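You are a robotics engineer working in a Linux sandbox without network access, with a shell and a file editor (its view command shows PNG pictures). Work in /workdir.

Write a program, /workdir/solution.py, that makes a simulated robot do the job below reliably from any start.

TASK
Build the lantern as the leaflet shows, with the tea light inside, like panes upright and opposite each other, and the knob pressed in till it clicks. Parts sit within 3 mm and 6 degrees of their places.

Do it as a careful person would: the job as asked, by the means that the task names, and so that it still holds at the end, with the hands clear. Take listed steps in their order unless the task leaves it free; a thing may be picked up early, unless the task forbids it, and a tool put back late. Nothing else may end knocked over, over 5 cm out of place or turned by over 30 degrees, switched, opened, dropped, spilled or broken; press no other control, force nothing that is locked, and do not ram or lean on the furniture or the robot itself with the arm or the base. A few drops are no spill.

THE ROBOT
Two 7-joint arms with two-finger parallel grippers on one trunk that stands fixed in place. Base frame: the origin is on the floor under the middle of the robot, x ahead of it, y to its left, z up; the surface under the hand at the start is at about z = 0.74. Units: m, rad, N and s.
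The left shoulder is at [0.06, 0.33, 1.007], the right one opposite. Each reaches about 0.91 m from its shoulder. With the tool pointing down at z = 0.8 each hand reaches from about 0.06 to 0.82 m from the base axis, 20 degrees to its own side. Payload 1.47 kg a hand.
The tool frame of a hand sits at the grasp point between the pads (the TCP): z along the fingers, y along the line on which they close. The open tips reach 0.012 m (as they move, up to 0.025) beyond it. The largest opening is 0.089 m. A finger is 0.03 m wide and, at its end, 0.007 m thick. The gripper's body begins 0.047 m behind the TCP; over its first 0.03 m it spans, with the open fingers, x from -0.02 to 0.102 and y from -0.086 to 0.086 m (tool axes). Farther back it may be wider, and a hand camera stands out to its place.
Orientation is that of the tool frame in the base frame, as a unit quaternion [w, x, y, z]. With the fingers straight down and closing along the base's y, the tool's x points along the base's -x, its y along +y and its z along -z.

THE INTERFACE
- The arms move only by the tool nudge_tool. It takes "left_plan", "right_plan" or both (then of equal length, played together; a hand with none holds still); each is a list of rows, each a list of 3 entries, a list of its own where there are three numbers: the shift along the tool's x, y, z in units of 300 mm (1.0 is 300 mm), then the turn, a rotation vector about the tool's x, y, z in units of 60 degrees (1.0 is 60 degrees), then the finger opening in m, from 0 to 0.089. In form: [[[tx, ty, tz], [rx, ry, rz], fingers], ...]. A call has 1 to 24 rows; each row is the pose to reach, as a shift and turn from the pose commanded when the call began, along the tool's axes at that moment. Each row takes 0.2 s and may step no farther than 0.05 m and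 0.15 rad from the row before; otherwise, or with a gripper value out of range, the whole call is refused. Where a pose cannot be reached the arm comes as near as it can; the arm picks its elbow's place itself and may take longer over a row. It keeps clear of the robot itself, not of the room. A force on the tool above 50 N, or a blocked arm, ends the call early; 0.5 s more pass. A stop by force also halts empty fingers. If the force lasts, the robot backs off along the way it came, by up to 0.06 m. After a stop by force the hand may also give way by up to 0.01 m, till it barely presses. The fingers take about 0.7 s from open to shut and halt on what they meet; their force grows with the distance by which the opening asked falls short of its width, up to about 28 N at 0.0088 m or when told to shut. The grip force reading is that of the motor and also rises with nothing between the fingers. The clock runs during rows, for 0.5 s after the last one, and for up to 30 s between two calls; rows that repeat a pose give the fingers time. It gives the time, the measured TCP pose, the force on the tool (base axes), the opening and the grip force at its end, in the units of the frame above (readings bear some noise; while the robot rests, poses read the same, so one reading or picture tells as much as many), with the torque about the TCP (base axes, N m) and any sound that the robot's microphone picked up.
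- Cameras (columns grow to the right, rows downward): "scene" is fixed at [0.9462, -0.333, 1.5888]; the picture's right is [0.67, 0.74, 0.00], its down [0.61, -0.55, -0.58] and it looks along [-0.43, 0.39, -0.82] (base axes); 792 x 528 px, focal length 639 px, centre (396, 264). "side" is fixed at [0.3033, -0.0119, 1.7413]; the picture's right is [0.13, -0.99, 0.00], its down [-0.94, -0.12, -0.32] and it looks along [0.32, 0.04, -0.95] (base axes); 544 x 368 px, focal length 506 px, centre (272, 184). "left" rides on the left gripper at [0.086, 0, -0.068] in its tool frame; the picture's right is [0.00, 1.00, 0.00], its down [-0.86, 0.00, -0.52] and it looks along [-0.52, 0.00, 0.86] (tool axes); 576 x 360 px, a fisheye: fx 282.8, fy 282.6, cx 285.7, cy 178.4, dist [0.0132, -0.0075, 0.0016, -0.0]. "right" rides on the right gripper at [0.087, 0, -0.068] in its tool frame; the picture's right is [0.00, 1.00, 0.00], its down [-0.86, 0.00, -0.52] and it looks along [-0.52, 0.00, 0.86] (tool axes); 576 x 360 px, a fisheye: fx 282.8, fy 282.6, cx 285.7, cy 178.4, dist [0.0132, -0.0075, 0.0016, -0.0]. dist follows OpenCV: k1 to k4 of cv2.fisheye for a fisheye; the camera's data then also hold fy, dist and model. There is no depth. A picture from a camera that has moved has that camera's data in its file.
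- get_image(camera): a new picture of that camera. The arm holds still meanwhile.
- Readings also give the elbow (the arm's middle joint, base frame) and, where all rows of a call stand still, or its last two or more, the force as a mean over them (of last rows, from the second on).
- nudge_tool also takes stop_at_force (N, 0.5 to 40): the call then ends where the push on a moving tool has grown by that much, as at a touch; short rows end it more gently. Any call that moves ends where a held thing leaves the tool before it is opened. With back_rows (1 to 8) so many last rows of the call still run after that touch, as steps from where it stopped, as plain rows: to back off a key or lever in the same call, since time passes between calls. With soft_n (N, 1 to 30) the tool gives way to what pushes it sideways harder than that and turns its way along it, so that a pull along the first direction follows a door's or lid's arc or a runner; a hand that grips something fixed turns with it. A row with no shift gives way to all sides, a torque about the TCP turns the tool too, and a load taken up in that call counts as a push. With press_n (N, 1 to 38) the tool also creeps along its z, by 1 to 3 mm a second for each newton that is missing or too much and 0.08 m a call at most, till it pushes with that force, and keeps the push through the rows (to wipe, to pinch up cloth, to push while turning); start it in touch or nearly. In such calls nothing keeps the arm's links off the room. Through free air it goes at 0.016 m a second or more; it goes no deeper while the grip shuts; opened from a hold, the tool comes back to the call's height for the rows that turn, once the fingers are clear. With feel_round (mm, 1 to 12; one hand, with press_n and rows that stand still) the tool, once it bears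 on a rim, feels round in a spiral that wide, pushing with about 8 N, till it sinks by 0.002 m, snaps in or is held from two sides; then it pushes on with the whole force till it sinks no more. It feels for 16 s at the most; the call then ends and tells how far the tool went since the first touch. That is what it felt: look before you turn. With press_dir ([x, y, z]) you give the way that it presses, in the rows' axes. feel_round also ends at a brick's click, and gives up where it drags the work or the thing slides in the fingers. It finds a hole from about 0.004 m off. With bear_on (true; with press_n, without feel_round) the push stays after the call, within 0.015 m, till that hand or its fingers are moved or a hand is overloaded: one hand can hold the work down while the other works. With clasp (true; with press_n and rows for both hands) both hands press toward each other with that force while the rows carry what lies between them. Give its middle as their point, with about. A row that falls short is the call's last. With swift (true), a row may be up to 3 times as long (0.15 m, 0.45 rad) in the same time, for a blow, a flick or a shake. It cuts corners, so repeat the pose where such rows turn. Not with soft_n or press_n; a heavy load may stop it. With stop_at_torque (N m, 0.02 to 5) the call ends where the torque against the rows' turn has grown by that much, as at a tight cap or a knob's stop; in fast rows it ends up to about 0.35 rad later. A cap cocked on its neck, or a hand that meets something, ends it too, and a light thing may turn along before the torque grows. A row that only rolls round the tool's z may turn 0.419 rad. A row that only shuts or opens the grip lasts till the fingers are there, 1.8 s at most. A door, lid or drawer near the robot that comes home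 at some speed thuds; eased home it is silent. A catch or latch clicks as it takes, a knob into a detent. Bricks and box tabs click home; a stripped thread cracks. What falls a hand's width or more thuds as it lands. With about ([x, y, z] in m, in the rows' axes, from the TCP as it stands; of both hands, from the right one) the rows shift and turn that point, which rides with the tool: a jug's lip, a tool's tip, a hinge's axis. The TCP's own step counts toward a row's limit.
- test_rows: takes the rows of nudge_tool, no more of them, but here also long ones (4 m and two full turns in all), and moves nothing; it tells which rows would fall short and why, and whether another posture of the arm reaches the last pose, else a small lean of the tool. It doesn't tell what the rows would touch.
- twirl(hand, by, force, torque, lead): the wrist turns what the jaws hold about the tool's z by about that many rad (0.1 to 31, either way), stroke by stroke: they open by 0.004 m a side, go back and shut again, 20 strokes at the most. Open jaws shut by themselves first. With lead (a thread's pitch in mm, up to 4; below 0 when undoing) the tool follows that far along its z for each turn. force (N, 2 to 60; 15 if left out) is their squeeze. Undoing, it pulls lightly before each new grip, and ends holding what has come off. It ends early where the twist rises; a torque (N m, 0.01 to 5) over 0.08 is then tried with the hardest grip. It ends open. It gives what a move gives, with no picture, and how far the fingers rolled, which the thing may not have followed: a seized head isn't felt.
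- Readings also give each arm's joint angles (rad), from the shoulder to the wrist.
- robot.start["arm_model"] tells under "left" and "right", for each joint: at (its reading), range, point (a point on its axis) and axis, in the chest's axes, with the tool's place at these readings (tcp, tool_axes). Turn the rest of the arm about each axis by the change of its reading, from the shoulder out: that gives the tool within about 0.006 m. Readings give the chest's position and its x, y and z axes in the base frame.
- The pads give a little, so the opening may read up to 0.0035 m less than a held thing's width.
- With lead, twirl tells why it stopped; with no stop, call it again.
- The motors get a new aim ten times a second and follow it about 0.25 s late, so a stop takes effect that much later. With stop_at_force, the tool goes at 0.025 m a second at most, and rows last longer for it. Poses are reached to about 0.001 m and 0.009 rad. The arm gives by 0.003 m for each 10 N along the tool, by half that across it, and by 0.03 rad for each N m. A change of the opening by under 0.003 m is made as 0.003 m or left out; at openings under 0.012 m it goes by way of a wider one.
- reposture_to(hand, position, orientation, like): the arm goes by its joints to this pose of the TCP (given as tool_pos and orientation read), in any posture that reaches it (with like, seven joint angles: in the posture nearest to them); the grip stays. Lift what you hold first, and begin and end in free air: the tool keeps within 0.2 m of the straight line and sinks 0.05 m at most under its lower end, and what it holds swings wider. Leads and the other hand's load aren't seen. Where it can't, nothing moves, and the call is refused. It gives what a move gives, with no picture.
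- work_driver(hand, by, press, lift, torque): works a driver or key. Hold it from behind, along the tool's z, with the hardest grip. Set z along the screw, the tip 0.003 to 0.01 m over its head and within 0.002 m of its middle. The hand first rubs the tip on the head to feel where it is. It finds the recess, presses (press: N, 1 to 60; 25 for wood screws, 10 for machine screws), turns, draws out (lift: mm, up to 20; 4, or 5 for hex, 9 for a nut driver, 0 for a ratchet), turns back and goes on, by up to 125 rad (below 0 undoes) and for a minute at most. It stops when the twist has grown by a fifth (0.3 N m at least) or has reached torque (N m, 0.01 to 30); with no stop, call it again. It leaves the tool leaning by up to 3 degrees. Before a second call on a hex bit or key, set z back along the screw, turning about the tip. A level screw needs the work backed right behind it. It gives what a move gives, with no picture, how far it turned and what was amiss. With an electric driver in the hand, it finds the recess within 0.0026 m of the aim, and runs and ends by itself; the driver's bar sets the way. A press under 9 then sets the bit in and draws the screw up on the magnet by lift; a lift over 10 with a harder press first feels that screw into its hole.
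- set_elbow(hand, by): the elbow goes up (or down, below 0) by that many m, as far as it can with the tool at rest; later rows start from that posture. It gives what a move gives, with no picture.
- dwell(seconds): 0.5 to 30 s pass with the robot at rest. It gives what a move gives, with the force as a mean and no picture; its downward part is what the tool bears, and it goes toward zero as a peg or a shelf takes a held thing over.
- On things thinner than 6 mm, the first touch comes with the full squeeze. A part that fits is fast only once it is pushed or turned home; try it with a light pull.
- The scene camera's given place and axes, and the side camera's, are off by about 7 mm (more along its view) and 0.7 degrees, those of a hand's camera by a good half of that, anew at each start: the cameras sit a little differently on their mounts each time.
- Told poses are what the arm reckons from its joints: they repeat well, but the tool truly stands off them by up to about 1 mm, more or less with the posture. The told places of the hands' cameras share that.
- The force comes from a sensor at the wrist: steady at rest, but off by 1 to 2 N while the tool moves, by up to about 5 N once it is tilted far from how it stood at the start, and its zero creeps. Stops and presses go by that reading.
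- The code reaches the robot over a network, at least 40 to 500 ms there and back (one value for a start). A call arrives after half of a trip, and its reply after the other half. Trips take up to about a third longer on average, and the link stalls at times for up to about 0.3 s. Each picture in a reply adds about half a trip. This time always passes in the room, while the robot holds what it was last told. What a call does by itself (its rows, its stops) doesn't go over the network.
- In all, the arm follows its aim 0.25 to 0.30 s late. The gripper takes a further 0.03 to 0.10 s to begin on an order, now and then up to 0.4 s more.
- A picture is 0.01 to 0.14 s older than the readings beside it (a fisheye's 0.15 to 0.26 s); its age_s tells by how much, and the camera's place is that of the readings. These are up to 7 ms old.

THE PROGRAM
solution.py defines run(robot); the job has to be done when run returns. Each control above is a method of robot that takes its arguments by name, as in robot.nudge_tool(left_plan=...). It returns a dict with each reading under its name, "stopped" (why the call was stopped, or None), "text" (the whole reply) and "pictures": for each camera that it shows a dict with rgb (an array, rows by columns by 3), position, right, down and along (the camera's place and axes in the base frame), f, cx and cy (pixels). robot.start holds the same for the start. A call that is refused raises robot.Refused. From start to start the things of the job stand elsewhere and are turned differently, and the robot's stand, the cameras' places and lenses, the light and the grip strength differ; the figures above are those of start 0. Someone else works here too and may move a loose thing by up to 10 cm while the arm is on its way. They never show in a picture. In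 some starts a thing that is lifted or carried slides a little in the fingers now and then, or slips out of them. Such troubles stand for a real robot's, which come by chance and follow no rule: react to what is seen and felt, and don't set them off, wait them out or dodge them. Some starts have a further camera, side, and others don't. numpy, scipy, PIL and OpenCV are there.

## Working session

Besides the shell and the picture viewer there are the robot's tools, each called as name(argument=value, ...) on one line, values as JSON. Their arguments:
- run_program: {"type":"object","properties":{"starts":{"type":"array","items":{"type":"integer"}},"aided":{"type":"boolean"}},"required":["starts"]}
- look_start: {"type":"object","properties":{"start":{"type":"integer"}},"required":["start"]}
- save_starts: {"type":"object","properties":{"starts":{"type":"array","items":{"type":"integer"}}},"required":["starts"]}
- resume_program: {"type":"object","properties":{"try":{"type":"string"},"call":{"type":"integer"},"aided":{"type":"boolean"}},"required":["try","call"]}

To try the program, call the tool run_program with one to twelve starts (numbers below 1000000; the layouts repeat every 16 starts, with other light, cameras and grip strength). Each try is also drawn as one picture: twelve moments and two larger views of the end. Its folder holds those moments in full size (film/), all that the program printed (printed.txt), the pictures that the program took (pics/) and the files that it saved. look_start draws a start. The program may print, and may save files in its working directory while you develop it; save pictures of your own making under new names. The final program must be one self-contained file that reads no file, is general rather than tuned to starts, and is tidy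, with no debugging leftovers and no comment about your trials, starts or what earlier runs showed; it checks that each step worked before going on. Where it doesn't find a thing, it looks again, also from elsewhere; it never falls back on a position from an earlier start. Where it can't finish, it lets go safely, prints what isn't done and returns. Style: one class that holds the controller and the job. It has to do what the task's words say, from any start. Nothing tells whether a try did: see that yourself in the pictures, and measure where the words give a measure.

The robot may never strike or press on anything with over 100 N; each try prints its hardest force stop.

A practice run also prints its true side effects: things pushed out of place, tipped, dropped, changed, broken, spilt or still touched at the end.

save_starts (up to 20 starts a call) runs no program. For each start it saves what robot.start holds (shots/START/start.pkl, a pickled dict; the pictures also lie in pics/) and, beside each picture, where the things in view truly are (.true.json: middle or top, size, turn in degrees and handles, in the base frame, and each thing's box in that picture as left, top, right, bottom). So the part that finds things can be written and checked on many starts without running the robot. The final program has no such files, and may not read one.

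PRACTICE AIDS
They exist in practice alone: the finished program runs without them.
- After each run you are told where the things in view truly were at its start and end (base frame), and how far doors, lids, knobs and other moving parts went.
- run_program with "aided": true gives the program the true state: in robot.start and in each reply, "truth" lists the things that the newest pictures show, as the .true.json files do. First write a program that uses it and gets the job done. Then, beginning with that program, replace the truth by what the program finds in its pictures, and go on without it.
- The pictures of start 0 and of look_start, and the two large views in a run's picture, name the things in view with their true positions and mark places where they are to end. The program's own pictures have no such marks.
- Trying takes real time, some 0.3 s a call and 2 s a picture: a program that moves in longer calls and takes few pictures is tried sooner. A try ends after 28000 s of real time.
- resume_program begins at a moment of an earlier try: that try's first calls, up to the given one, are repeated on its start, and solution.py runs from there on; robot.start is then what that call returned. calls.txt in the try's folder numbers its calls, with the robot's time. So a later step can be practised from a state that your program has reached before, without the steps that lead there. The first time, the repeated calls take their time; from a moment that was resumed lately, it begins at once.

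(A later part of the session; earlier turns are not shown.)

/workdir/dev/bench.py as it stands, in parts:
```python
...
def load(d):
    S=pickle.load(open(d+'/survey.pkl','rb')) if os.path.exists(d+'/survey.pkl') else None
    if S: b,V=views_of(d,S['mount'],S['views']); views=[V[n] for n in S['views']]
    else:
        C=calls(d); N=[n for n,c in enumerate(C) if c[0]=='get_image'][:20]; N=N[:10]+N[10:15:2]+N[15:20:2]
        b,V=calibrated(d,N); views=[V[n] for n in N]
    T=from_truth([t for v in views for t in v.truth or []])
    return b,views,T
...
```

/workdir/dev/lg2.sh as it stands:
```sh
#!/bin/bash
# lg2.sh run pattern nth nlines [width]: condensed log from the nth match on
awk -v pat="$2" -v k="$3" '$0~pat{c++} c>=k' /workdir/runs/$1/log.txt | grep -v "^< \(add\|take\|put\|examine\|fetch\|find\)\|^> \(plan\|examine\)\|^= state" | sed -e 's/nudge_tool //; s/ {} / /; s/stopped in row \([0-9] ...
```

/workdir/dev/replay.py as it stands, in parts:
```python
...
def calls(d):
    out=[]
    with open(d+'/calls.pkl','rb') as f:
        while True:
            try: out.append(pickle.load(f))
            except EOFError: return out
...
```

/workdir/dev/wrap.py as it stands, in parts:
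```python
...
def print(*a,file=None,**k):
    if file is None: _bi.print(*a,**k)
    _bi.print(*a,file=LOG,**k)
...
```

run_program(starts=[64,65,66,69,63,74], aided=true)

```text
start 64: the program ran to its end; ended at 436 s after 173 calls; force stops 0; side effects: none; picture: runs/023_start64/film.png
truly, at the start (base frame, m): lantern base middle [0.594, 0.035, 0.747], turned 102.0 degrees; grooved post middle [0.716, 0.367, 0.808], turned 87.0 degrees; grooved post middle [0.714, 0.315, 0.808], turned 177.0 degrees; grooved post middle [0.712, 0.263, 0.808], turned 87.0 degrees; grooved post middle [0.709, 0.211, 0.808], turned 177.0 degrees; battery tea light middle [0.479, 0.021, 0.76], turned -19.0 degrees; red star pane middle [0.639, -0.096, 0.797], turned 17.0 degrees; green tree pane middle [0.669, -0.191, 0.797], turned 17.0 degrees; red star pane middle [0.654, -0.143, 0.797], turned 17.0 degrees; green tree pane middle [0.684, -0.239, 0.797], turned 17.0 degrees; top frame middle [0.503, 0.368, 0.757], turned -52.0 degrees; lantern roof middle [0.436, -0.101, 0.76], turned 102.0 degrees; brass knob middle [0.752, 0.442, 0.747], turned 65.0 degrees; pane block middle [0.661, -0.166, 0.751], turned -73.0 degrees; frame rest middle [0.503, 0.368, 0.747], turned -52.0 degrees
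truly, at the end (base frame, m): lantern base middle [0.594, 0.035, 0.747], turned 102.0 degrees; grooved post middle [0.716, 0.367, 0.808], turned 87.0 degrees; grooved post middle [0.714, 0.315, 0.808], turned 177.0 degrees; grooved post middle [0.712, 0.263, 0.808], turned 87.0 degrees; grooved post middle [0.709, 0.211, 0.808], turned 177.0 degrees; battery tea light middle [0.479, 0.021, 0.76], turned -19.0 degrees; red star pane middle [0.639, -0.096, 0.797], turned 17.0 degrees; green tree pane middle [0.669, -0.191, 0.797], turned 17.0 degrees; red star pane middle [0.654, -0.143, 0.797], turned 17.0 degrees; green tree pane middle [0.684, -0.239, 0.797], turned 17.0 degrees; top frame middle [0.594, 0.033, 0.758], turned -78.0 degrees; lantern roof middle [0.593, 0.034, 0.775], turned 102.0 degrees; brass knob middle [0.593, 0.034, 0.804], turned -108.0 degrees; frame rest middle [0.503, 0.367, 0.747], turned -52.0 degrees
height 0.2
Setback: the lantern is not where it was seen.
height -2.3
placed roof 0.84 [-2.8  0.6 -2.5]
knob 11 [0.6 0.7] 5.3
knob 14 [1.3 1.2] 5.0
knob 17 [1.5 1.2] 3.5
placed knob 0.79 [-3.8  1.1  1.2]
The lantern is built.
real 487 cpu 53

start 65: the program ran to its end; ended at 423 s after 199 calls; force stops 0; side effects: none; picture: runs/023_start65/film.png
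truly, at the start (base frame, m): lantern base middle [0.512, 0.087, 0.747], turned -13.0 degrees; grooved post middle [0.678, 0.413, 0.808], turned 85.0 degrees; grooved post middle [0.674, 0.361, 0.808], turned 175.0 degrees; grooved post middle [0.669, 0.309, 0.808], turned 85.0 degrees; grooved post middle [0.665, 0.257, 0.808], turned 175.0 degrees; battery tea light middle [0.446, 0.27, 0.76], turned 112.0 degrees; red star pane middle [0.707, 0.072, 0.797], turned 1.0 degrees; green tree pane middle [0.709, -0.028, 0.797], turned 1.0 degrees; red star pane middle [0.708, 0.022, 0.797], turned 1.0 degrees; green tree pane middle [0.71, -0.078, 0.797], turned 1.0 degrees; top frame middle [0.47, 0.463, 0.757], turned -86.0 degrees; lantern roof middle [0.619, -0.177, 0.76], turned -176.0 degrees; brass knob middle [0.605, 0.238, 0.747], turned -53.0 degrees; post block middle [0.669, 0.309, 0.748], turned -95.0 degrees; frame rest middle [0.47, 0.463, 0.747], turned -86.0 degrees
truly, at the end (base frame, m): lantern base middle [0.512, 0.087, 0.747], turned -13.0 degrees; grooved post middle [0.678, 0.413, 0.808], turned 85.0 degrees; grooved post middle [0.674, 0.361, 0.808], turned 175.0 degrees; grooved post middle [0.669, 0.309, 0.808], turned 85.0 degrees; grooved post middle [0.665, 0.257, 0.808], turned 175.0 degrees; battery tea light middle [0.446, 0.27, 0.76], turned 112.0 degrees; red star pane middle [0.707, 0.072, 0.797], turned 1.0 degrees; green tree pane middle [0.709, -0.028, 0.797], turned 1.0 degrees; red star pane middle [0.708, 0.022, 0.797], turned 1.0 degrees; green tree pane middle [0.71, -0.078, 0.797], turned 1.0 degrees; top frame middle [0.504, 0.096, 0.758], turned -105.0 degrees; lantern roof middle [0.51, 0.094, 0.779], turned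 163.0 degrees; brass knob middle [0.505, 0.096, 0.808], turned 143.0 degrees; frame rest middle [0.47, 0.463, 0.747], turned -86.0 degrees
height 0.3
placed frame 0.92 [ 0.4 -0.4 -0.7]
height -0.3
placed roof 0.95 [ 0.8 -0.8 -0.7]
knob 11 [-0.5 -1. ] 5.2
knob 14 [-0.3 -0.1] 3.9
knob 17 [-0.3 -0.7] 3.8
knob 20 [ 0.3 -1.6] 3.0
placed knob 0.86 [ 0.6 -0.9  2.8]
knob 11 [-0.4  1.2] 6.0
knob 11 [ 0.1 -0.4] 4.2
knob 14 [0.6 2.8] 3.7
knob 17 [0.7 4.4] 1.4
placed knob 0.63 [3.8 0.3 1.2]
The lantern is built.
real 545 cpu 57

start 66: the program ran to its end; ended at 536 s after 216 calls; force stops 0; side effects: none; picture: runs/023_start66/film.png
truly, at the start (base frame, m): lantern base middle [0.623, 0.004, 0.747], turned 92.0 degrees; grooved post middle [0.667, 0.377, 0.808], turned 76.0 degrees; grooved post middle [0.654, 0.327, 0.808], turned 166.0 degrees; grooved post middle [0.641, 0.277, 0.808], turned 76.0 degrees; grooved post middle [0.629, 0.226, 0.808], turned 166.0 degrees; battery tea light middle [0.472, 0.459, 0.76], turned -10.0 degrees; red star pane middle [0.555, -0.145, 0.797], turned 22.0 degrees; green tree pane middle [0.592, -0.238, 0.797], turned 22.0 degrees; red star pane middle [0.574, -0.191, 0.797], turned 22.0 degrees; green tree pane middle [0.61, -0.284, 0.797], turned 22.0 degrees; top frame middle [0.446, 0.289, 0.757], turned -96.0 degrees; lantern roof middle [0.422, -0.139, 0.76], turned -7.0 degrees; brass knob middle [0.546, 0.21, 0.747], turned -161.0 degrees; pane block middle [0.582, -0.213, 0.751], turned -68.0 degrees; frame rest middle [0.446, 0.289, 0.747], turned -96.0 degrees
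truly, at the end (base frame, m): lantern base middle [0.623, 0.004, 0.747], turned 92.0 degrees; grooved post middle [0.667, 0.377, 0.808], turned 76.0 degrees; grooved post middle [0.654, 0.327, 0.808], turned 166.0 degrees; grooved post middle [0.641, 0.277, 0.808], turned 76.0 degrees; grooved post middle [0.629, 0.226, 0.808], turned 167.0 degrees; battery tea light middle [0.472, 0.459, 0.76], turned -10.0 degrees; red star pane middle [0.555, -0.145, 0.797], turned 22.0 degrees; green tree pane middle [0.592, -0.238, 0.797], turned 22.0 degrees; red star pane middle [0.574, -0.191, 0.797], turned 22.0 degrees; green tree pane middle [0.61, -0.284, 0.797], turned 22.0 degrees; top frame middle [0.618, 0.006, 0.758], turned -89.0 degrees; lantern roof middle [0.618, 0.007, 0.775], turned 1.0 degrees; brass knob middle [0.618, 0.007, 0.804], turned 137.0 degrees; frame rest middle [0.446, 0.289, 0.747], turned -96.0 degrees
height -0.1
Setback: the lantern is not where it was seen.
height -1.3
placed roof 0.96 [ 0.6 -0.3 -0.6]
Setback: the left hand has no clear way.
Setback: the left hand has no clear way.
knob 11 [-0.1 -0.2] 4.6
knob 14 [ 0.4 -0.6] 4.0
knob 17 [ 1.2 -1. ] 3.4
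placed knob 0.91 [0.1 0.6 3.2]
The lantern is built.
real 585 cpu 80

start 69: the program ran to its end; ended at 398 s after 167 calls; force stops 0; side effects: none; picture: runs/023_start69/film.png
truly, at the start (base frame, m): lantern base middle [0.52, 0.033, 0.747], turned -7.0 degrees; grooved post middle [0.759, 0.376, 0.808], turned 81.0 degrees; grooved post middle [0.75, 0.325, 0.808], turned 171.0 degrees; grooved post middle [0.742, 0.274, 0.808], turned 81.0 degrees; grooved post middle [0.734, 0.223, 0.808], turned 171.0 degrees; battery tea light middle [0.475, 0.181, 0.76], turned -84.0 degrees; red star pane middle [0.605, -0.161, 0.797], turned -6.0 degrees; green tree pane middle [0.595, -0.26, 0.797], turned -6.0 degrees; red star pane middle [0.6, -0.211, 0.797], turned -6.0 degrees; green tree pane middle [0.59, -0.31, 0.797], turned -6.0 degrees; top frame middle [0.593, 0.239, 0.757], turned -89.0 degrees; lantern roof middle [0.681, -0.023, 0.76], turned -178.0 degrees; brass knob middle [0.658, 0.064, 0.747], turned -128.0 degrees; pane block middle [0.598, -0.234, 0.751], turned -96.0 degrees; frame rest middle [0.593, 0.239, 0.747], turned -89.0 degrees; post block middle [0.742, 0.274, 0.748], turned -99.0 degrees
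truly, at the end (base frame, m): lantern base middle [0.52, 0.033, 0.747], turned -7.0 degrees; grooved post middle [0.759, 0.376, 0.808], turned 81.0 degrees; grooved post middle [0.75, 0.325, 0.808], turned 171.0 degrees; grooved post middle [0.742, 0.274, 0.808], turned 81.0 degrees; grooved post middle [0.734, 0.223, 0.808], turned 171.0 degrees; battery tea light middle [0.475, 0.181, 0.76], turned -84.0 degrees; red star pane middle [0.605, -0.161, 0.797], turned -6.0 degrees; green tree pane middle [0.595, -0.26, 0.797], turned -6.0 degrees; red star pane middle [0.6, -0.211, 0.797], turned -6.0 degrees; green tree pane middle [0.59, -0.31, 0.797], turned -6.0 degrees; top frame middle [0.52, 0.033, 0.758], turned -97.0 degrees; lantern roof middle [0.519, 0.033, 0.775], turned 173.0 degrees; brass knob middle [0.519, 0.033, 0.804], turned -109.0 degrees
height 0.0
Setback: the lantern is not where it was seen.
height 1.0
placed roof 0.97 [-1.   0.4  1.1]
knob 11 [-0.2 -1. ] 3.8
knob 14 [-0.2 -0.6] 4.1
knob 17 [ 0.  -1.5] 1.9
placed knob 0.9 [-1.7  0.8  4.3]
The lantern is built.
real 454 cpu 55

start 63: the program ran to its end; ended at 919 s after 319 calls; force stops 0; side effects: none; picture: runs/023_start63/film.png
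truly, at the start (base frame, m): lantern base middle [0.549, 0.171, 0.747], turned 88.0 degrees; grooved post middle [0.749, 0.432, 0.808], turned 86.0 degrees; grooved post middle [0.745, 0.381, 0.808], turned 176.0 degrees; grooved post middle [0.742, 0.329, 0.808], turned 86.0 degrees; grooved post middle [0.738, 0.277, 0.808], turned 176.0 degrees; battery tea light middle [0.526, -0.091, 0.76], turned 161.0 degrees; red star pane middle [0.706, 0.054, 0.797], turned -4.0 degrees; green tree pane middle [0.699, -0.046, 0.797], turned -4.0 degrees; red star pane middle [0.702, 0.004, 0.797], turned -4.0 degrees; green tree pane middle [0.695, -0.096, 0.797], turned -4.0 degrees; top frame middle [0.534, 0.356, 0.757], turned -93.0 degrees; lantern roof middle [0.66, -0.215, 0.76], turned 20.0 degrees; brass knob middle [0.639, 0.346, 0.747], turned 125.0 degrees; frame rest middle [0.534, 0.356, 0.747], turned -93.0 degrees; pane block middle [0.701, -0.019, 0.751], turned -94.0 degrees; post block middle [0.742, 0.329, 0.748], turned -94.0 degrees
truly, at the end (base frame, m): lantern base middle [0.479, 0.096, 0.747], turned 88.0 degrees; grooved post middle [0.749, 0.432, 0.808], turned 86.0 degrees; grooved post middle [0.745, 0.381, 0.808], turned 176.0 degrees; grooved post middle [0.742, 0.329, 0.808], turned 86.0 degrees; grooved post middle [0.738, 0.277, 0.808], turned 176.0 degrees; battery tea light middle [0.526, -0.091, 0.76], turned 161.0 degrees; red star pane middle [0.706, 0.054, 0.797], turned -4.0 degrees; green tree pane middle [0.699, -0.046, 0.797], turned -4.0 degrees; red star pane middle [0.702, 0.004, 0.797], turned -4.0 degrees; green tree pane middle [0.695, -0.096, 0.797], turned -4.0 degrees; top frame middle [0.479, 0.095, 0.758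], turned -2.0 degrees; lantern roof middle [0.478, 0.096, 0.775], turned 88.0 degrees; brass knob middle [0.478, 0.096, 0.804], turned -154.0 degrees; frame rest middle [0.534, 0.356, 0.747], turned -93.0 degrees
height -0.6
Setback: the lantern is not where it was seen.
Setback: the lantern is not where it was seen.
Setback: the lantern is not where it was seen.
Setback: the lantern is not where it was seen.
Setback: the frame slipped out of the fingers.
height 0.5
Setback: the lantern is not where it was seen.
height 0.1
placed roof 0.94 [ 1.5 -1.1  0.4]
knob 11 [-0.4  0.6] 4.5
knob 14 [-0.9  0.4] 4.6
knob 17 [-0.9  0.6] 3.2
placed knob 0.78 [ 0.9 -1.6  3.7]
The lantern is built.
real 992 cpu 235

start 74: the program ran to its end; ended at 584 s after 216 calls; force stops 0; side effects: none; picture: runs/023_start74/film.png
truly, at the start (base frame, m): lantern base middle [0.701, -0.018, 0.747], turned 11.0 degrees; grooved post middle [0.686, 0.357, 0.808], turned 85.0 degrees; grooved post middle [0.681, 0.306, 0.808], turned 175.0 degrees; grooved post middle [0.677, 0.254, 0.808], turned 85.0 degrees; grooved post middle [0.672, 0.202, 0.808], turned 175.0 degrees; battery tea light middle [0.521, 0.084, 0.76], turned -157.0 degrees; red star pane middle [0.584, -0.146, 0.797], turned 21.0 degrees; green tree pane middle [0.62, -0.239, 0.797], turned 21.0 degrees; red star pane middle [0.602, -0.193, 0.797], turned 21.0 degrees; green tree pane middle [0.638, -0.286, 0.797], turned 21.0 degrees; top frame middle [0.523, 0.309, 0.757], turned -101.0 degrees; lantern roof middle [0.557, -0.013, 0.76], turned -53.0 degrees; brass knob middle [0.565, 0.173, 0.747], turned 116.0 degrees; frame rest middle [0.523, 0.309, 0.747], turned -101.0 degrees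; post block middle [0.677, 0.254, 0.748], turned -95.0 degrees; pane block middle [0.611, -0.215, 0.751], turned -69.0 degrees
truly, at the end (base frame, m): lantern base middle [0.611, -0.096, 0.788], turned -16.0 degrees; grooved post middle [0.686, 0.357, 0.808], turned 85.0 degrees; grooved post middle [0.681, 0.306, 0.808], turned 175.0 degrees; grooved post middle [0.677, 0.254, 0.808], turned 85.0 degrees; grooved post middle [0.672, 0.202, 0.808], turned 175.0 degrees; battery tea light middle [0.521, 0.084, 0.76], turned -157.0 degrees; red star pane middle [0.556, -0.159, 0.803], turned 16.0 degrees; green tree pane middle [0.62, -0.239, 0.797], turned 21.0 degrees; red star pane middle [0.602, -0.192, 0.797], turned 20.0 degrees; green tree pane middle [0.637, -0.286, 0.797], turned 21.0 degrees; top frame middle [0.523, 0.309, 0.757], turned -101.0 degrees; lantern roof middle [0.554, -0.006, 0.76], turned -52.0 degrees; brass knob middle [0.565, 0.173, 0.747], turned 116.0 degrees; frame rest middle [0.523, 0.309, 0.747], turned -101.0 degrees
Setback: the base slipped out of the fingers.
Setback: the base slipped out of the fingers.
Setback: the base is not where it was seen.
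Setback: the base is not where it was seen.
Setback: the base is not where it was seen.
Setback: the base is not where it was seen.
Setback: the base is not where it was seen.
Setback: the base is not where it was seen.
Setback: the base is not where it was seen.
Setback: the base is not where it was seen.
Not done: frame, roof, knob, click of the knob.
real 562 cpu 97
```

```bash
cd /workdir; dev/lg2.sh 023_start74 "> settle_base" 1 90 170
```

```text
> settle_base []
#47 left n=23 p=[369.2 539.6 1061.4] w=88.8 F=[-0.3, -0.1, 0.3] 
#48 right n=23 p=[688.3 -41.8 848.4] w=88.8 F=[0.0, -0.2, 0.3] 
#49 #50 right n=15 p=[683.4 -10.7 850.4] w=88.8 F=[0.0, -0.4, 0.3] 
#51  fit base v=2 q=0.95 at [701.46 -17.67 740.04] ERR [0.44 0.32 0.06] yaw -0.2 tilt 0.2/0
< plan 0.3s ('right', 2, 46.5, 0, 0, 0, 0)
> take ['base']
#52 right n=24 p=[663.4 -27.3 821.2] w=54.1 F=[0.2, -0.5, 0.6] 
#53 right n=11 p=[665.4 -24.9 810.8] w=54.1 F=[-0.2, -0.3, 0.0] 
#54  fit base v=1 q=0.93 at [701.38 -17.4 739.97] ERR [0.39 0.57 -0.01] yaw -0.2 tilt 0.2/0
 fit base v=3 q=0.97 at [701.43 -17.63 739.93] ERR [0.42 0.4 -0.05] yaw -0.3 tilt 0.3/0
#55 right n=2 p=[665.8 -24.6 800.3] w=54.1 F=[-0.1, -0.1, 0.1] 
#56 right n=10 {saf5} p=[665.9 -24.3 770.7] w=54.1 F=[0.2, 0.0, 0.5] 
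#57 right n=3 p=[665.7 -24.2 771.] w=46.4 F=[-0.1, -0.8, 0.8] 
#58 right n=7 p=[665.3 -24.4 805.3] w=46.4 F=[0.0, -0.1, -1.1] 
< settle_base 1.8s 
> set_down ['right']
#59 right n=13 p=[597.9 -35.9 857.] w=0.0 F=[0.4, -0.3, -0.1] stopped in row 4 (right hand): the held thing left the tool; the commanded pose is now the 
Setback: the base slipped out of the fingers.
> survey []
#60 right n=21 p=[370.2 -539.1 1060.5] w=0.0 F=[0.1, -0.4, 0.1] 
#61 right n=22 p=[649.9 -17.1 1046.] w=88.8 F=[-0.1, -0.5, 0.1] 
#62 #63 right n=19 p=[613.3 -128.5 952.8] w=88.8 F=[-0.1, -0.3, 0.1] 
#64 #65 right n=24 p=[567. 5. 948.4] w=88.8 F=[0.2, -0.3, 0.1] 
#66 right n=10 p=[551.1 46. 952.9] w=88.8 F=[0.0, -0.4, 0.1] 
#67 #68 right n=8 p=[524.6 -22.5 952.5] w=88.8 F=[-0.1, -0.7, 0.0] 
#69 #70 right n=16 p=[635.7 -5.2 1047.] w=88.8 F=[0.1, -0.1, 0.1] 
#71 > find_lantern []
 fit base v=5 q=0.04 at [633.54 -22.64 826.27] ERR [-63.51 -4.63 86.29] yaw 9.1 tilt 0.4/0
 fit base v=5 q=0.04 at [633.54 -22.64 826.27] ERR [-63.51 -4.63 86.29] yaw 9.1 tilt 0.4/0
 fit base v=5 q=0.98 at [698.2 -17.9 739.35] ERR [1.18 0.1 -0.62] yaw 0.6 tilt 0.1/0
 fit base v=5 q=0.33 at [694.15 3.68 739.42] ERR [-2.86 21.68 -0.56] yaw 0.6 tilt 0.1/0
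 fit base v=5 q=0.34 at [702.21 -39.49 739.37] ERR [5.2 -21.49 -0.61] yaw 0.5 tilt 0.1/0
 fit post v=5 q=0.98 at [671.78 202.32 755.46] ERR [-0.32 0.35 -0.04] yaw -91.0 tilt 0.1/0
 fit post v=5 q=0.96 at [676.5 254. 755.3] ERR [-0.43 0.19 -0.2] yaw -1.6 tilt 0.2/0
 fit red pane v=5 q=0.95 at [602.74 -191.46 744.54] ERR [0.96 0.22 -0.47] yaw -0.2 tilt 1.5/2
 fit red pane v=5 q=0.95 at [584.72 -144.54 744.28] ERR [1.02 -0.03 -0.74] yaw -0.3 tilt 1.7/2
 fit roof v=5 q=0.97 at [557.94 -13.08 745.71] ERR [0.93 -0.08 -0.27] yaw 0.6 tilt 0.0/0
 fit tea light v=5 q=0.95 at [521.12 83.55 738.57] ERR [0.65 -0.43 -0.69] yaw -30.7 tilt 1.5/0
 fit knob v=5 q=0.88 at [569.08 181. 744.87] ERR [-0.19 0.26 -0.43] yaw 19.6 tilt 79.1/79
 fit post block v=5 q=0.92 at [676.26 254.62 739.81] ERR [-0.59 0.6 -0.19] yaw -0.3 tilt 1.1/0
> take_stock []
< survey 5.5s 
> settle_base []
#72 right n=11 p=[693.4 -46. 847.7] w=88.8 F=[0.0, -0.4, 0.2] 
#73 #74 right n=16 p=[678.8 -17.4 849.7] w=88.8 F=[0.0, -0.5, 0.1] 
#75  fit base v=2 q=0.98 at [697.71 -17.97 739.67] ERR [0.69 0.01 -0.3] yaw 0.6 tilt 0.2/0
< plan 0.3s ('left', 3, 46.5, 0, 0, 0, 0)
> take ['base']
#76 right n=24 p=[499.2 -486.3 1034.5] w=88.8 F=[0.1, -0.4, 0.0] 
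#77 right n=11 p=[370.4 -540.4 1060.2] w=88.8 F=[0.0, -0.4, 0.2] 
#78 left n=24 p=[660.4 -25.5 810.5] w=52.8 F=[0.4, -0.1, 0.5] 
#79 left n=2 p=[660.8 -25.4 810.7] w=52.8 F=[0.2, -0.3, 0.4] 
#80  fit base v=1 q=0.97 at [697.1 -17.21 740.39] ERR [0.08 0.79 0.42] yaw 0.5 tilt 0.2/0
 fit base v=3 q=0.87 at [697.55 -17.91 739.99] ERR [0.53 0.05 0.02] yaw 0.6 tilt 0.4/0
#81 left n=2 p=[661.3 -24.6 800.7] w=52.8 F=[0.5, -0.5, 0.4] 
#82 left n=11 {saf5} p=[661.5 -24.7 770.6] w=52.8 F=[0.1, -0.4, 0.4] 
#83 left n=3 p=[661.5 -24.4 770.7] w=46.4 F=[0.5, -0.8, 0.5] 
#84 left n=7 p=[660.9 -24.9 805.5] w=46.4 F=[-0.1, -0.8, -0.6] 
< settle_base 1.7s 
> set_down ['left']
#85 left n=17 p=[549.4 -109.5 912.7] w=0.0 F=[0.0, -0.5, 0.5] stopped in row 7 (left hand): the held thing left the tool; the commanded pose is now the 
Setback: the base slipped out of the fingers.
> survey []
#86 left n=24 p=[369.3 539.7 1059.8] w=0.0 F=[0.2, -0.6, 0.3] 
#87 right n=17 p=[625.5 -169. 1036.] w=88.8 F=[-0.1, -0.7, 0.2] 
#88 #89 right n=18 p=[611.7 -52.5 972.1] w=88.8 F=[-0.1, -0.5, 0.2] 
#90 #91 right n=16 p=[484.7 -61.4 952.5] w=88.8 F=[0.1, -0.5, -0.2] 
#92 #93 right n=11 p=[567. 7.4 952.6] w=88.8 F=[0.3, -0.4, 0.0] 
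#94 #95 right n=24 p=[521. -188.9 998.8] w=88.8 F=[0.3, -0.6, 0.0] 
#96 right n=8 p=[509.2 -228.9 1007.] w=88.8 F=[-0.1, -0.5, 0.0] 
#97 > find_lantern []
 fit base v=5 q=0.02 at [583.91 -96.43 882.99] ERR [-27.21 -0.7 102.01] yaw 35.2 tilt 2.4/37
 fit base v=5 q=0.02 at [583.91 -96.43 882.99] ERR [-27.21 -0.7 102.01] yaw 35.2 tilt 2.4/37
 fit pane block v=5 q=0.54 at [611.43 -215.41 740.87] ERR [0.57 0.71 1.37] yaw -0.4 tilt 0.9/0
 fit red pane v=5 q=0.13 at [579.37 -145.71 744.25] ERR [26.2 10.62 -6.9] yaw 7.3 tilt 4.3/53
 fit roof v=5 q=0.83 at [554.02 -6.12 745.89] ERR [-0. -0.09 -0.08] yaw -0.4 tilt 0.1/0
 fit tea light v=5 q=0.91 at [520.91 83.84 738.56] ERR [0.34 -0.23 -0.7] yaw -32.9 tilt 1.2/0
> take_stock []
 fit red pane v=5 q=0.12 at [579.19 -146.15 745.93] ERR [26.23 10.6 -5.21] yaw 7.0 tilt 4.2/53
 fit red pane v=5 q=0.36 at [601.8 -167.04 744.92] ERR [-1.85 23.93 -0.11] yaw -41.7 tilt 2.1/0
 fit red pane v=5 q=0.15 at [554.37 -150.94 744.62] ERR [-0.64 1.08 -6.86] yaw -2.3 tilt 7.8/53
 fit red pane v=5 q=0.15 at [579.09 -172.9 744.69] ERR [25.31 -11.55 -6.41] yaw -30.2 tilt 3.6/53
 fit red pane v=5 q=0.18 at [542.6 -164.45 775.27] ERR [-3.79 0.22 23.06] yaw -3.1 tilt 12.4/53
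 fit red pane v=5 q=0.11 at [553.54 -167.01 747.54] ERR [0.92 -6.01 -3.61] yaw -0.1 tilt 4.3/53
 fit red pane v=5 q=0.21 at [573.14 -169.56 756.32] ERR [17.51 -8.15 5.26] yaw -9.8 tilt 2.7/53
 fit red pane v=5 q=0.46 at [590.53 -165.41 864.09] ERR [1.88 -8.52 20.67] yaw 6.2 tilt 141.0/53
 fit red pane v=5 q=0.78 at [595.24 -142.59 771.62] ERR [1.09 -0.09 -0.12] yaw 0.0 tilt 53.1/53
 fit red pane v=5 q=0.34 at [599.82 -178.05 768.77] ERR [1.66 -18.01 -3.82] yaw -0.2 tilt 54.2/53
 fit red pane v=5 q=0.76 at [594.93 -142.97 771.17] ERR [0.89 -0.25 -0.33] yaw 0.2 tilt 52.7/53
```

View /workdir/runs/023_start74/film.png

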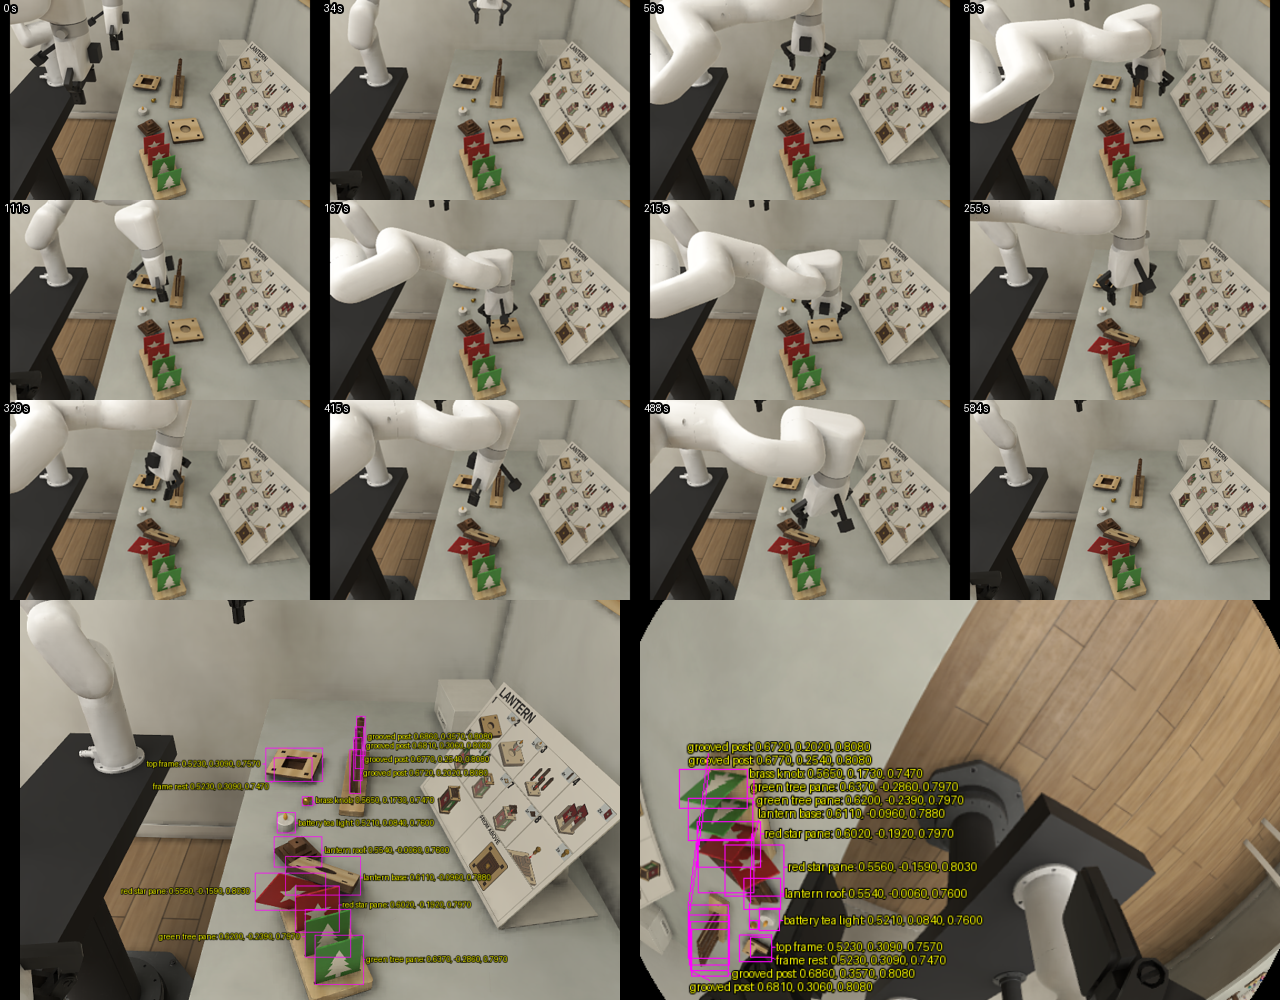

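```bash
cd /workdir/dev; python knobs.py 023_start65 023_start64 023_start69 | cut -c1-130; cat ../src/25_kinds.py
```

```text
== 023_start65
  > put ['left
     107 rel [ 0.  1. 27.] tilt 1 yaw 151.0
     110 sink [496.   97.2 826.8] [0.0, 0.2, 0.2] w18.2 lean 70 
     111 6 [496.1  96.9 826.2] [-1.6, 1.0, 5.3] w18.2 lean 70 
     112 11 [496.1  96.8 825.5] [-2.8, 1.5, 9.7] w18.2 lean 70 
     113 2 [495.9  97.  825.7] [0.1, -0.4, 0.9] w18.2 lean 70 
     114 rel [-1.  0.  5.] tilt 0 yaw 152.0
     116 9 [496.   97.  825.4] [-2.1, 1.0, 8.5] w18.2 lean 70 
     117 14 [495.7  97.2 825. ] [-3.1, 1.2, 14.6] w18.2 lean 71 
     118 2 [496.4  97.9 825.1] [-0.7, 0.1, 2.8] w18.2 lean 70 
     119 rel [0. 0. 5.] tilt 0 yaw 152.0
     121 12 [496.1  98.  824.9] [-1.7, 1.3, 10.8] w18.2 lean 71 
     122 17 [497.2  97.2 824.4] [-1.2, 2.5, 16.5] w18.2 lean 71 
     123 2 [494.3  96.3 825. ] [-0.5, 0.3, 2.6] w18.2 lean 70 
     124 rel [1. 0. 5.] tilt 4 yaw 152.0
     126 15 [496.4  95.6 824. ] [-1.3, -0.5, 14.7] w18.2 lean 71 
     127 20 [497.3  96.  822.6] [0.0, -2.8, 19.8] w18.2 lean 72 
     128 2 [494.7  99.6 823.2] [0.4, -1.0, 0.8] w18.2 lean 70 
     129 rel [ 2. -2.  3.] tilt 12 yaw 151.0
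     133 rel [ 2. -1.  4.] tilt 12 yaw 151.0
  > put ['left
     153 rel [-3.  1.  4.] tilt 1 yaw 145.0
     156 sink [502.9  95.4 840.2] [0.0, -0.1, 0.0] w17.5 lean 16 
     157 6 [502.8  95.7 839.8] [-0.9, 2.0, 4.9] w17.5 lean 16 
     158 11 [502.8  95.6 839.6] [-2.8, 3.1, 9.8] w17.5 lean 16 
     159 2 [502.2  94.9 839.5] [-0.3, 0.5, 2.3] w17.5 lean 16 
     160 rel [-3.  2.  5.] tilt 6 yaw 145.0
     163 rel [-4.  1.  4.] tilt 6 yaw 145.0
     164 rel [-3.  1.  4.] tilt 6 yaw 145.0
     167 sink [501.5  97.5 839. ] [0.0, 0.2, 0.4] w17.5 lean 23 
     168 6 [501.3  96.9 838.6] [-1.6, 0.8, 4.9] w17.5 lean 23 
     169 11 [501.8  96.8 838.4] [-3.1, 1.4, 9.5] w17.5 lean 23 
     170 2 [500.5  97.7 838.8] [-0.3, -0.6, 0.9] w17.5 lean 23 
     171 rel [-5.  3.  4.] tilt 13 yaw 144.0
     173 9 [502.4  97.7 838.4] [-3.0, 0.6, 7.8] w17.5 lean 23 
     174 14 [502.7  97.7 838.2] [-3.8, 1.6, 13.3] w17.5 lean 23 
     175 2 [499.6  98.2 838.2] [1.0, 0.8, 2.5] w17.5 lean 23 
     178 12 [501.6  96.5 838.2] [-3.3, 2.6, 11.0] w17.5 lean 23 
     179 17 [502.   96.6 837.7] [-4.3, 2.1, 16.2] w17.5 lean 24 
     180 2 [500.7  98.4 837.9] [-0.8, -0.8, 1.1] w17.5 lean 23 
     181 rel [-5.  2.  4.] tilt 13 yaw 144.0
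  > press_knob
     189 rel [-5.  2.  4.] tilt 13 yaw 144.0
     192 sink [505.3  95.5 852.4] [-0.4, 0.0, 0.9] w0.0 lean 0 
     193 9 [506.8  94.4 851.7] [-1.0, -0.3, 8.5] w0.0 lean 0 
     194 15 [507.   94.3 851.4] [-0.2, -0.9, 15.1] w0.0 lean 1 
     195 21 [508.1  93.8 850.8] [0.6, -1.6, 20.1] w0.0 lean 1 
     196 27 [504.7  96.2 848.1] [-2.6, -0.7, 36.6] w0.0 lean 2 ['heard: snap']
     197 2 [500.7  98.2 848.5] [0.5, -1.2, 2.7] w0.0 lean 0 
== 023_start64
  > put ['left
     135 rel [-1. -1. 29.] tilt 1 yaw -108.0
     140 sink [584.3  17.5 827.4] [0.4, 0.2, -0.2] w17.2 lean 69 
     141 6 [584.2  17.5 826.6] [-2.2, 1.0, 6.3] w17.2 lean 69 
     142 11 [584.3  17.3 825.9] [-3.8, 1.4, 10.5] w17.2 lean 69 
     143 2 [584.4  17.5 826.1] [0.0, 0.4, 2.2] w17.2 lean 69 
     144 rel [-1. -1.  5.] tilt 3 yaw -108.0
     146 9 [584.3  17.3 826. ] [-2.5, 0.3, 9.7] w17.2 lean 69 
     147 14 [584.5  17.1 825.4] [-3.6, 0.7, 13.8] w17.2 lean 69 
     148 2 [584.5  17.5 825.7] [1.5, -0.9, 2.2] w17.2 lean 69 
     149 rel [ 0. -1.  4.] tilt 3 yaw -108.0
     151 12 [584.4  17.3 825.5] [-3.1, 0.7, 12.9] w17.2 lean 69 
     152 17 [584.7  17.2 824.2] [-2.4, -0.3, 16.7] w17.2 lean 69 
     153 2 [583.2  18.6 824.5] [1.1, -0.9, 1.9] w17.2 lean 69 
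     154 rel [-1. -1.  3.] tilt 3 yaw -108.0
     155 rel [ 0. -1.  3.] tilt 3 yaw -108.0
  > press_knob
     163 rel [ 0. -1.  3.] tilt 3 yaw -108.0
     166 sink [594.9  34.6 846.8] [-0.2, 0.4, 0.9] w0.0 lean 0 
     167 9 [595.6  34.9 846.5] [-1.8, -0.3, 8.8] w0.0 lean 0 
     168 15 [596.6  35.3 846.6] [-2.2, -1.1, 15.6] w0.0 lean 1 
     169 21 [595.5  35.5 846. ] [-2.8, -1.7, 20.8] w0.0 lean 1 
     170 27 [595.1  35.3 842.8] [-5.0, -2.1, 27.1] w0.0 lean 1 ['heard: snap']
     171 2 [592.1  32.2 843. ] [0.7, 1.7, 2.7] w0.0 lean 0 
== 023_start69
  > put ['left
     130 rel [ 0.  0. 26.] tilt 1 yaw -109.0
     133 sink [515.   16.5 823.4] [0.1, 0.0, 0.8] w18.0 lean 80 
     134 6 [515.1  16.6 822.7] [-1.4, 0.3, 5.6] w18.0 lean 80 
     135 11 [515.1  16.2 821.8] [-3.6, 0.8, 11.0] w18.0 lean 81 
     136 2 [515.2  16.3 822. ] [-0.3, 0.0, 3.0] w18.0 lean 80 
     137 rel [0. 0. 5.] tilt 1 yaw -109.0
     139 9 [515.2  16.2 821.9] [-2.1, 0.8, 8.3] w18.0 lean 81 
     140 14 [515.1  16.2 821.4] [-2.1, -0.5, 13.2] w18.0 lean 81 
     141 2 [514.5  17.2 822. ] [0.8, -0.2, 1.4] w18.0 lean 80 
     144 12 [515.2  16.5 821.7] [-2.9, 1.0, 11.4] w18.0 lean 81 
     145 17 [515.1  16.4 820.5] [-4.7, 1.3, 16.5] w18.0 lean 81 
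     146 2 [514.8  16.8 820.7] [-0.4, 0.3, 0.8] w18.0 lean 80 
     147 rel [0. 0. 4.] tilt 1 yaw -109.0
  > press_knob
     157 rel [0. 0. 4.] tilt 1 yaw -109.0
     160 sink [521.5  31.5 847.3] [0.3, -0.1, 0.5] w0.0 lean 0 
     161 9 [523.   30.3 847.4] [-1.0, 0.5, 9.0] w0.0 lean 1 
     162 15 [522.6  30.7 847.3] [-1.1, 0.3, 14.9] w0.0 lean 1 
     163 21 [522.2  30.9 846.6] [-1.8, 0.7, 20.6] w0.0 lean 1 
     164 27 [521.2  31.6 843.4] [-5.5, 3.1, 27.0] w0.0 lean 1 ['heard: snap']
     165 2 [518.9  33.1 843.4] [0.7, -0.7, 3.9] w0.0 lean 0 
def pinch(point, yaws, width, bites, spare=16, swings=range(-180, 180, 10), cost=0):
    """Grasps about a point of a part: the tool's pose in the part's frame, for each way round, swing and depth."""
    return [Record(tool=pose(point) @ yawed(yaw) @ pose(turn=(0, 180 + swing, 0)) @ raised(bite - finger_tip(width)),
                   width=width, opening=min(89, width + spare), cost=cost + 9 * rank)
            for yaw in yaws for swing in swings for rank, bite in enumerate(bites)]


def finger_tip(opening):
    """How far the finger tips reach beyond the grasp point."""
    return np.sqrt(55 ** 2 - (opening / 2 - 9) ** 2) - 30


def lying(turn, height, span, step):
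    return [(yawed(yaw) @ pose(turn=turn), TABLE + height) for yaw in np.arange(0, span, step)]


def kind(count, rests, fallen=(), grasps=(), turns=(0,), flip=None, depth=0, play=0.0, shorts=(0,)):
    """Describes things of which there are count.

    rests and fallen are their attitudes as laid out and as they may come to lie. The turns about the upright,
    and the flip, leave a part looking the same. It goes into its seat by depth, has some sideways play there,
    and is let go one of the shorts above it.
    """
    return Record(count=count, rests=rests, fallen=list(fallen), grasps=grasps, turns=turns,
                  flips=[np.eye(4)] + [flip] * (flip is not None), depth=depth, play=play, shorts=shorts)


def turned_over(height, axis):
    return raised(height) @ pose(turn=180 * unit(np.array(axis, float)))


def rim_grasps(offset, height, *details):
    """Grasps across any one side of a square ring."""
    return [Record(**{**vars(grasp), 'tool': yawed(turn) @ grasp.tool})
            for turn in QUARTERS for grasp in pinch((0, offset, height), (0, 180), *details, (-10, 0, 10))]


def end_grasps(rest, middle, length):
    """Grasps from above that take a lying part by its two ends, with the middle or the side of the fingers."""
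    return [Record(tool=inv(rest) @ yawed(yaw, (middle, aside, 0.8 + finger_tip(length))) @ pose(turn=(0, 180, 0)),
                   width=length, opening=length + 14, cost=60 + abs(aside)) for yaw in (90, 270) for aside in (0, -8, 8)]


UPRIGHT, QUARTERS, ALL_ROUND = (0, 0, 0), range(0, 360, 90), range(0, 360, 15)
PANE = kind(2, lying(UPRIGHT, 5, 180, 4), lying((90, 0, 0), 1.5, 360, 4),
            pinch((0, 0, 90), (0, 180), 3, (18, 10), 20)
            + [grasp for height in (92, 52, 14) for grasp in pinch((0, 0, height), (90, 270), 73, (6, 1.2), 7, cost=40)],
            (0, 180), depth=113, play=0.6, shorts=(22, 46, 72))
KINDS = {
    'frame': kind(1, lying(UPRIGHT, 14, 90, 5), lying(UPRIGHT, 0, 90, 5), rim_grasps(43.45, 3.5, 32, (2.6, 0), 14),
                  QUARTERS, turned_over(7, (1, 0, 0)), depth=8, play=1.6),
    'base': kind(1, lying(UPRIGHT, 0, 90, 5), (), rim_grasps(36.6, 10, 46.5, (2.5, 0), 7), QUARTERS),
    'post': kind(4, lying(UPRIGHT, 16, 90, 15), lying((0, 90, 0), 9, 180, 4),
                 pinch((0, 0, 95), QUARTERS, 18, (20, 12, 7, 2, -3)) + pinch((0, 0, 109), QUARTERS, 8, (3,), cost=90),
                 flip=turned_over(105, (1, 1, 0)), depth=8, play=1.0),
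    'red pane': PANE,
    'green pane': PANE,
    'roof': kind(1, lying(UPRIGHT, 6, 90, 8), lying((180, 0, 0), 34, 90, 8) + lying((129, 0, 0), 31.5, 360, 8),
                 pinch((0, 0, 26), QUARTERS, 26, (6.5, 3, 0), 20) + pinch((0, 0, 3), QUARTERS, 71.6, (3, -8), 14, cost=90)
                 + pinch((0, 0, 16.5), QUARTERS, 71.6, (8,), 14, (-90, -80, 80, 90), cost=90),
                 QUARTERS, depth=6, play=1.4),
    'tea light': kind(1, lying(UPRIGHT, 0, 1, 1), lying((0, 90, 0), 19, 360, 15) + lying((0, 133, 0), 28.9, 360, 15),
                      pinch((0, 0, 14), ALL_ROUND, 38, (4, 0), 18, range(-180, 180, 15)), ALL_ROUND, depth=9, play=1.6),
    'knob': kind(1, lying((0, 79, 0), 5.4, 360, 12), lying((180, 0, 0), 24, 1, 1),
                 pinch((0, 0, 19), range(0, 360, 30), 18, (7.5, 5, 2.5), 14) + end_grasps(pose((0, 0, 5.4), (0, 79, 0)), 9, 30),
                 ALL_ROUND, depth=6, play=1.0),
    'post block': kind(1, lying(UPRIGHT, 0, 180, 3)),
    'pane block': kind(1, lying(UPRIGHT, 0, 180, 4)),
    'frame rest': kind(1, ()),
}
TUMBLED = [(pose(turn=turn), None) for turn in Rotation.random(1500, 0).as_rotvec(degrees=True)]
# The leaflet's steps: each part and its place on the base. A post's grooves face its own x and y.
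LEAFLET = [('tea light', raised(5)),
           *[('post', yawed(90 * k, (*at, 14))) for k, at in enumerate(CORNERS)],
           *[('red pane', yawed(0, (0, y, 14))) for y in (-42, 42)],
           *[('green pane', yawed(90, (x, 0, 14))) for x in (-42, 42)],
           ('frame', raised(119)), ('roof', raised(126)), ('knob', raised(160))]
# Where a part is tried if it does not go in, in units of its play.
TRIALS = [(0, 0), (0, 0), (0, 1), (0, -1), (1, 0), (-1, 0), (1, 1), (-1, -1), (1, -1), (-1, 1)]


def table_attitudes(name):
    spec, skin = KINDS[name], SHAPES[name].skin
    return [(turn, height) for turn, height in spec.rests + spec.fallen if moved(turn, skin)[:, 2].min() + height < TABLE + 1]


def bedded(part):
    """A part's pose, made exact if it is close to lying on the bare table. A round part on its side gets its y level."""
    spec, where = KINDS[part.kind], part.pose
    if spec.turns == ALL_ROUND and abs(where[2, 2]) < 0.99:
        where = where @ yawed(np.degrees(np.arctan2(-where[2, 1], -where[2, 0])))
    middle = moved(where, part.shape.middle)
    for (turn, height), flip, spin in itertools.product(table_attitudes(part.kind), spec.flips, QUARTERS):
        up = (where @ flip @ yawed(spin))[:3, :3] @ turn[2, :3]
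        gap = middle[2] - height - moved(turn, part.shape.middle)[2]
        if up[2] > 0.995 and abs(gap) < 2.5:
            return pose(middle - (0, 0, gap), np.degrees(np.cross(up, (0, 0, 1)))) @ pose(-middle) @ where
    return where
```

```bash
cd /workdir/dev; cat > t10.py <<'E'
from replay import *
import glob,re
for d in sorted(glob.glob('/workdir/runs/0[12]*')):
    try: L=open(d+'/log.txt').read().split('\n')
    except: continue
    sl=[l for l in L if 'slipped' in l]
    idx=[i for i,l in enumerate(L) if l.startswith("> take ['base']")]
    takes=sum(l.startswith('> take [') for l in L)
    st=int(d.split('start')[1])
    out=f"{d.split('/')[-1]} L{st%16} takes {takes} slips {[s.split()[2] for s in sl]}"
    if idx:
        C=calls(d)
        for i in idx:
            for l in L[i:i+25]:
                m=re.match(r'#(\d+) .*nudge_tool (\w+) n=3 ',l)
                if m and 'w=4' in l:
                    r=C[int(m[1])][2]; out+=f" | base grip {r[m[2]+'_gripper_force']} w {r[m[2]+'_width']}"; break
    if takes: print(out)
E
python t10.py; cat > t11.py <<'E'
import json,glob,numpy as np
for s in range(16):
    T={}
    for f in glob.glob(f'/workdir/shots/{s}/pics/*.true.json')+glob.glob(f'/workdir/shots/{s}/*.true.json'):
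        j=json.load(open(f)); j=j if isinstance(j,list) else j.get('things',j)
        for t in j: T[t['name']+str(t['centre'])]=t
    b=[t for t in T.values() if t['name']=='lantern base'][0]; c=np.array(b['centre'])*1000
    print(s,c[:2],b['yaw'],[round(float(np.hypot(c[0]-60,c[1]-y))) for y in(330,-330)],[(t['name'].split()[-1],(np.array(t['centre'][:2])*1000).round().astype(int).tolist()) for t in T.values() if t['name'] in('lantern roof','battery tea light','brass knob','pane block','post block','top frame')])
E
python t11.py
```

```text
010_start3 L3 takes 10 slips []
011_start10 L10 takes 4 slips []
011_start3 L3 takes 5 slips []
012_start10 L10 takes 8 slips []
014_start37 L5 takes 2 slips []
014_start48 L0 takes 2 slips []
015_start48 L0 takes 3 slips []
016_start37 L5 takes 2 slips []
016_start48 L0 takes 1 slips ['tea']
017_start37 L5 takes 12 slips []
017_start48 L0 takes 12 slips []
018_start37 L5 takes 1 slips []
019_start37 L5 takes 1 slips []
020_start37 L5 takes 1 slips []
021_start54 L6 takes 11 slips []
021_start57 L9 takes 13 slips ['post', 'frame']
021_start58 L10 takes 12 slips [] | base grip 27.3 w 0.0464
021_start63 L15 takes 13 slips [] | base grip 27.5 w 0.0464
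022_start64 L0 takes 12 slips []
022_start65 L1 takes 14 slips []
022_start66 L2 takes 52 slips []
022_start67 L3 takes 12 slips []
022_start68 L4 takes 12 slips []
022_start69 L5 takes 16 slips []
022_start70 L6 takes 14 slips []
022_start71 L7 takes 13 slips []
023_start63 L15 takes 8 slips ['frame'] | base grip 27.7 w 0.0464
023_start64 L0 takes 3 slips []
023_start65 L1 takes 4 slips []
023_start66 L2 takes 5 slips []
023_start69 L5 takes 3 slips []
023_start74 L10 takes 2 slips ['base', 'base'] | base grip 27.1 w 0.0464 | base grip 27.2 w 0.0464
0 [594.  35.] 102.0 [610, 647] [('light', [479, 21]), ('frame', [503, 368]), ('roof', [436, -101]), ('knob', [751, 442]), ('block', [711, 263]), ('block', [662, -166])]
1 [512.  87.] -13.0 [513, 615] [('light', [446, 269]), ('frame', [470, 463]), ('roof', [619, -177]), ('knob', [605, 238])]
2 [623.   4.] 92.0 [651, 655] [('light', [472, 459]), ('frame', [446, 289]), ('roof', [422, -139]), ('knob', [546, 210])]
3 [479. -47.] -71.0 [564, 506] [('light', [588, 170]), ('frame', [460, 453]), ('roof', [460, 137]), ('knob', [530, 283]), ('block', [674, -62])]
4 [477. 169.] 49.0 [447, 650] [('light', [709, 179]), ('frame', [492, 455]), ('roof', [466, -77]), ('knob', [747, 256]), ('block', [613, -54])]
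5 [520.  33.] -7.0 [548, 586] [('light', [475, 181]), ('frame', [593, 239]), ('roof', [681, -23]), ('knob', [658, 64]), ('block', [598, -234])]
6 [517.   6.] 50.0 [560, 567] [('light', [649, 265]), ('frame', [520, 184]), ('roof', [484, -154]), ('knob', [714, 36]), ('block', [674, 64]), ('block', [668, -290])]
7 [554. -28.] 117.0 [610, 579] [('light', [412, -43]), ('frame', [536, 203]), ('roof', [527, -224]), ('knob', [575, 338]), ('block', [657, -336])]
8 [562.  26.] 98.0 [587, 615] [('light', [460, -102]), ('frame', [495, 298]), ('roof', [484, -259]), ('knob', [695, 115]), ('block', [678, 263]), ('block', [644, -239])]
9 [551. -69.] -178.0 [633, 556] [('light', [801, 176]), ('frame', [558, 182]), ('roof', [510, -221]), ('knob', [764, 32])]
10 [701. -18.] 11.0 [729, 713] [('light', [521, 84]), ('frame', [523, 309]), ('roof', [557, -13]), ('knob', [565, 173]), ('block', [611, -215])]
11 [498.  58.] 139.0 [516, 585] [('light', [519, -75]), ('frame', [491, 263]), ('roof', [504, -163]), ('knob', [681, 3]), ('block', [663, 312]), ('block', [667, -178])]
12 [461. -65.] -97.0 [563, 481] [('light', [670, -15]), ('frame', [453, 259]), ('roof', [433, -261]), ('knob', [545, 84]), ('block', [600, -162])]
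13 [522.  43.] -131.0 [544, 594] [('light', [408, -125]), ('frame', [464, 250]), ('roof', [552, -107]), ('knob', [577, 354]), ('block', [650, -335])]
14 [678.   6.] -32.0 [698, 703] [('light', [534, 109]), ('frame', [482, 258]), ('roof', [548, -236]), ('knob', [721, 278])]
15 [549. 171.] 88.0 [514, 700] [('light', [526, -91]), ('frame', [534, 356]), ('roof', [660, -215]), ('knob', [639, 346]), ('block', [701, -20]), ('block', [742, 328])]
```

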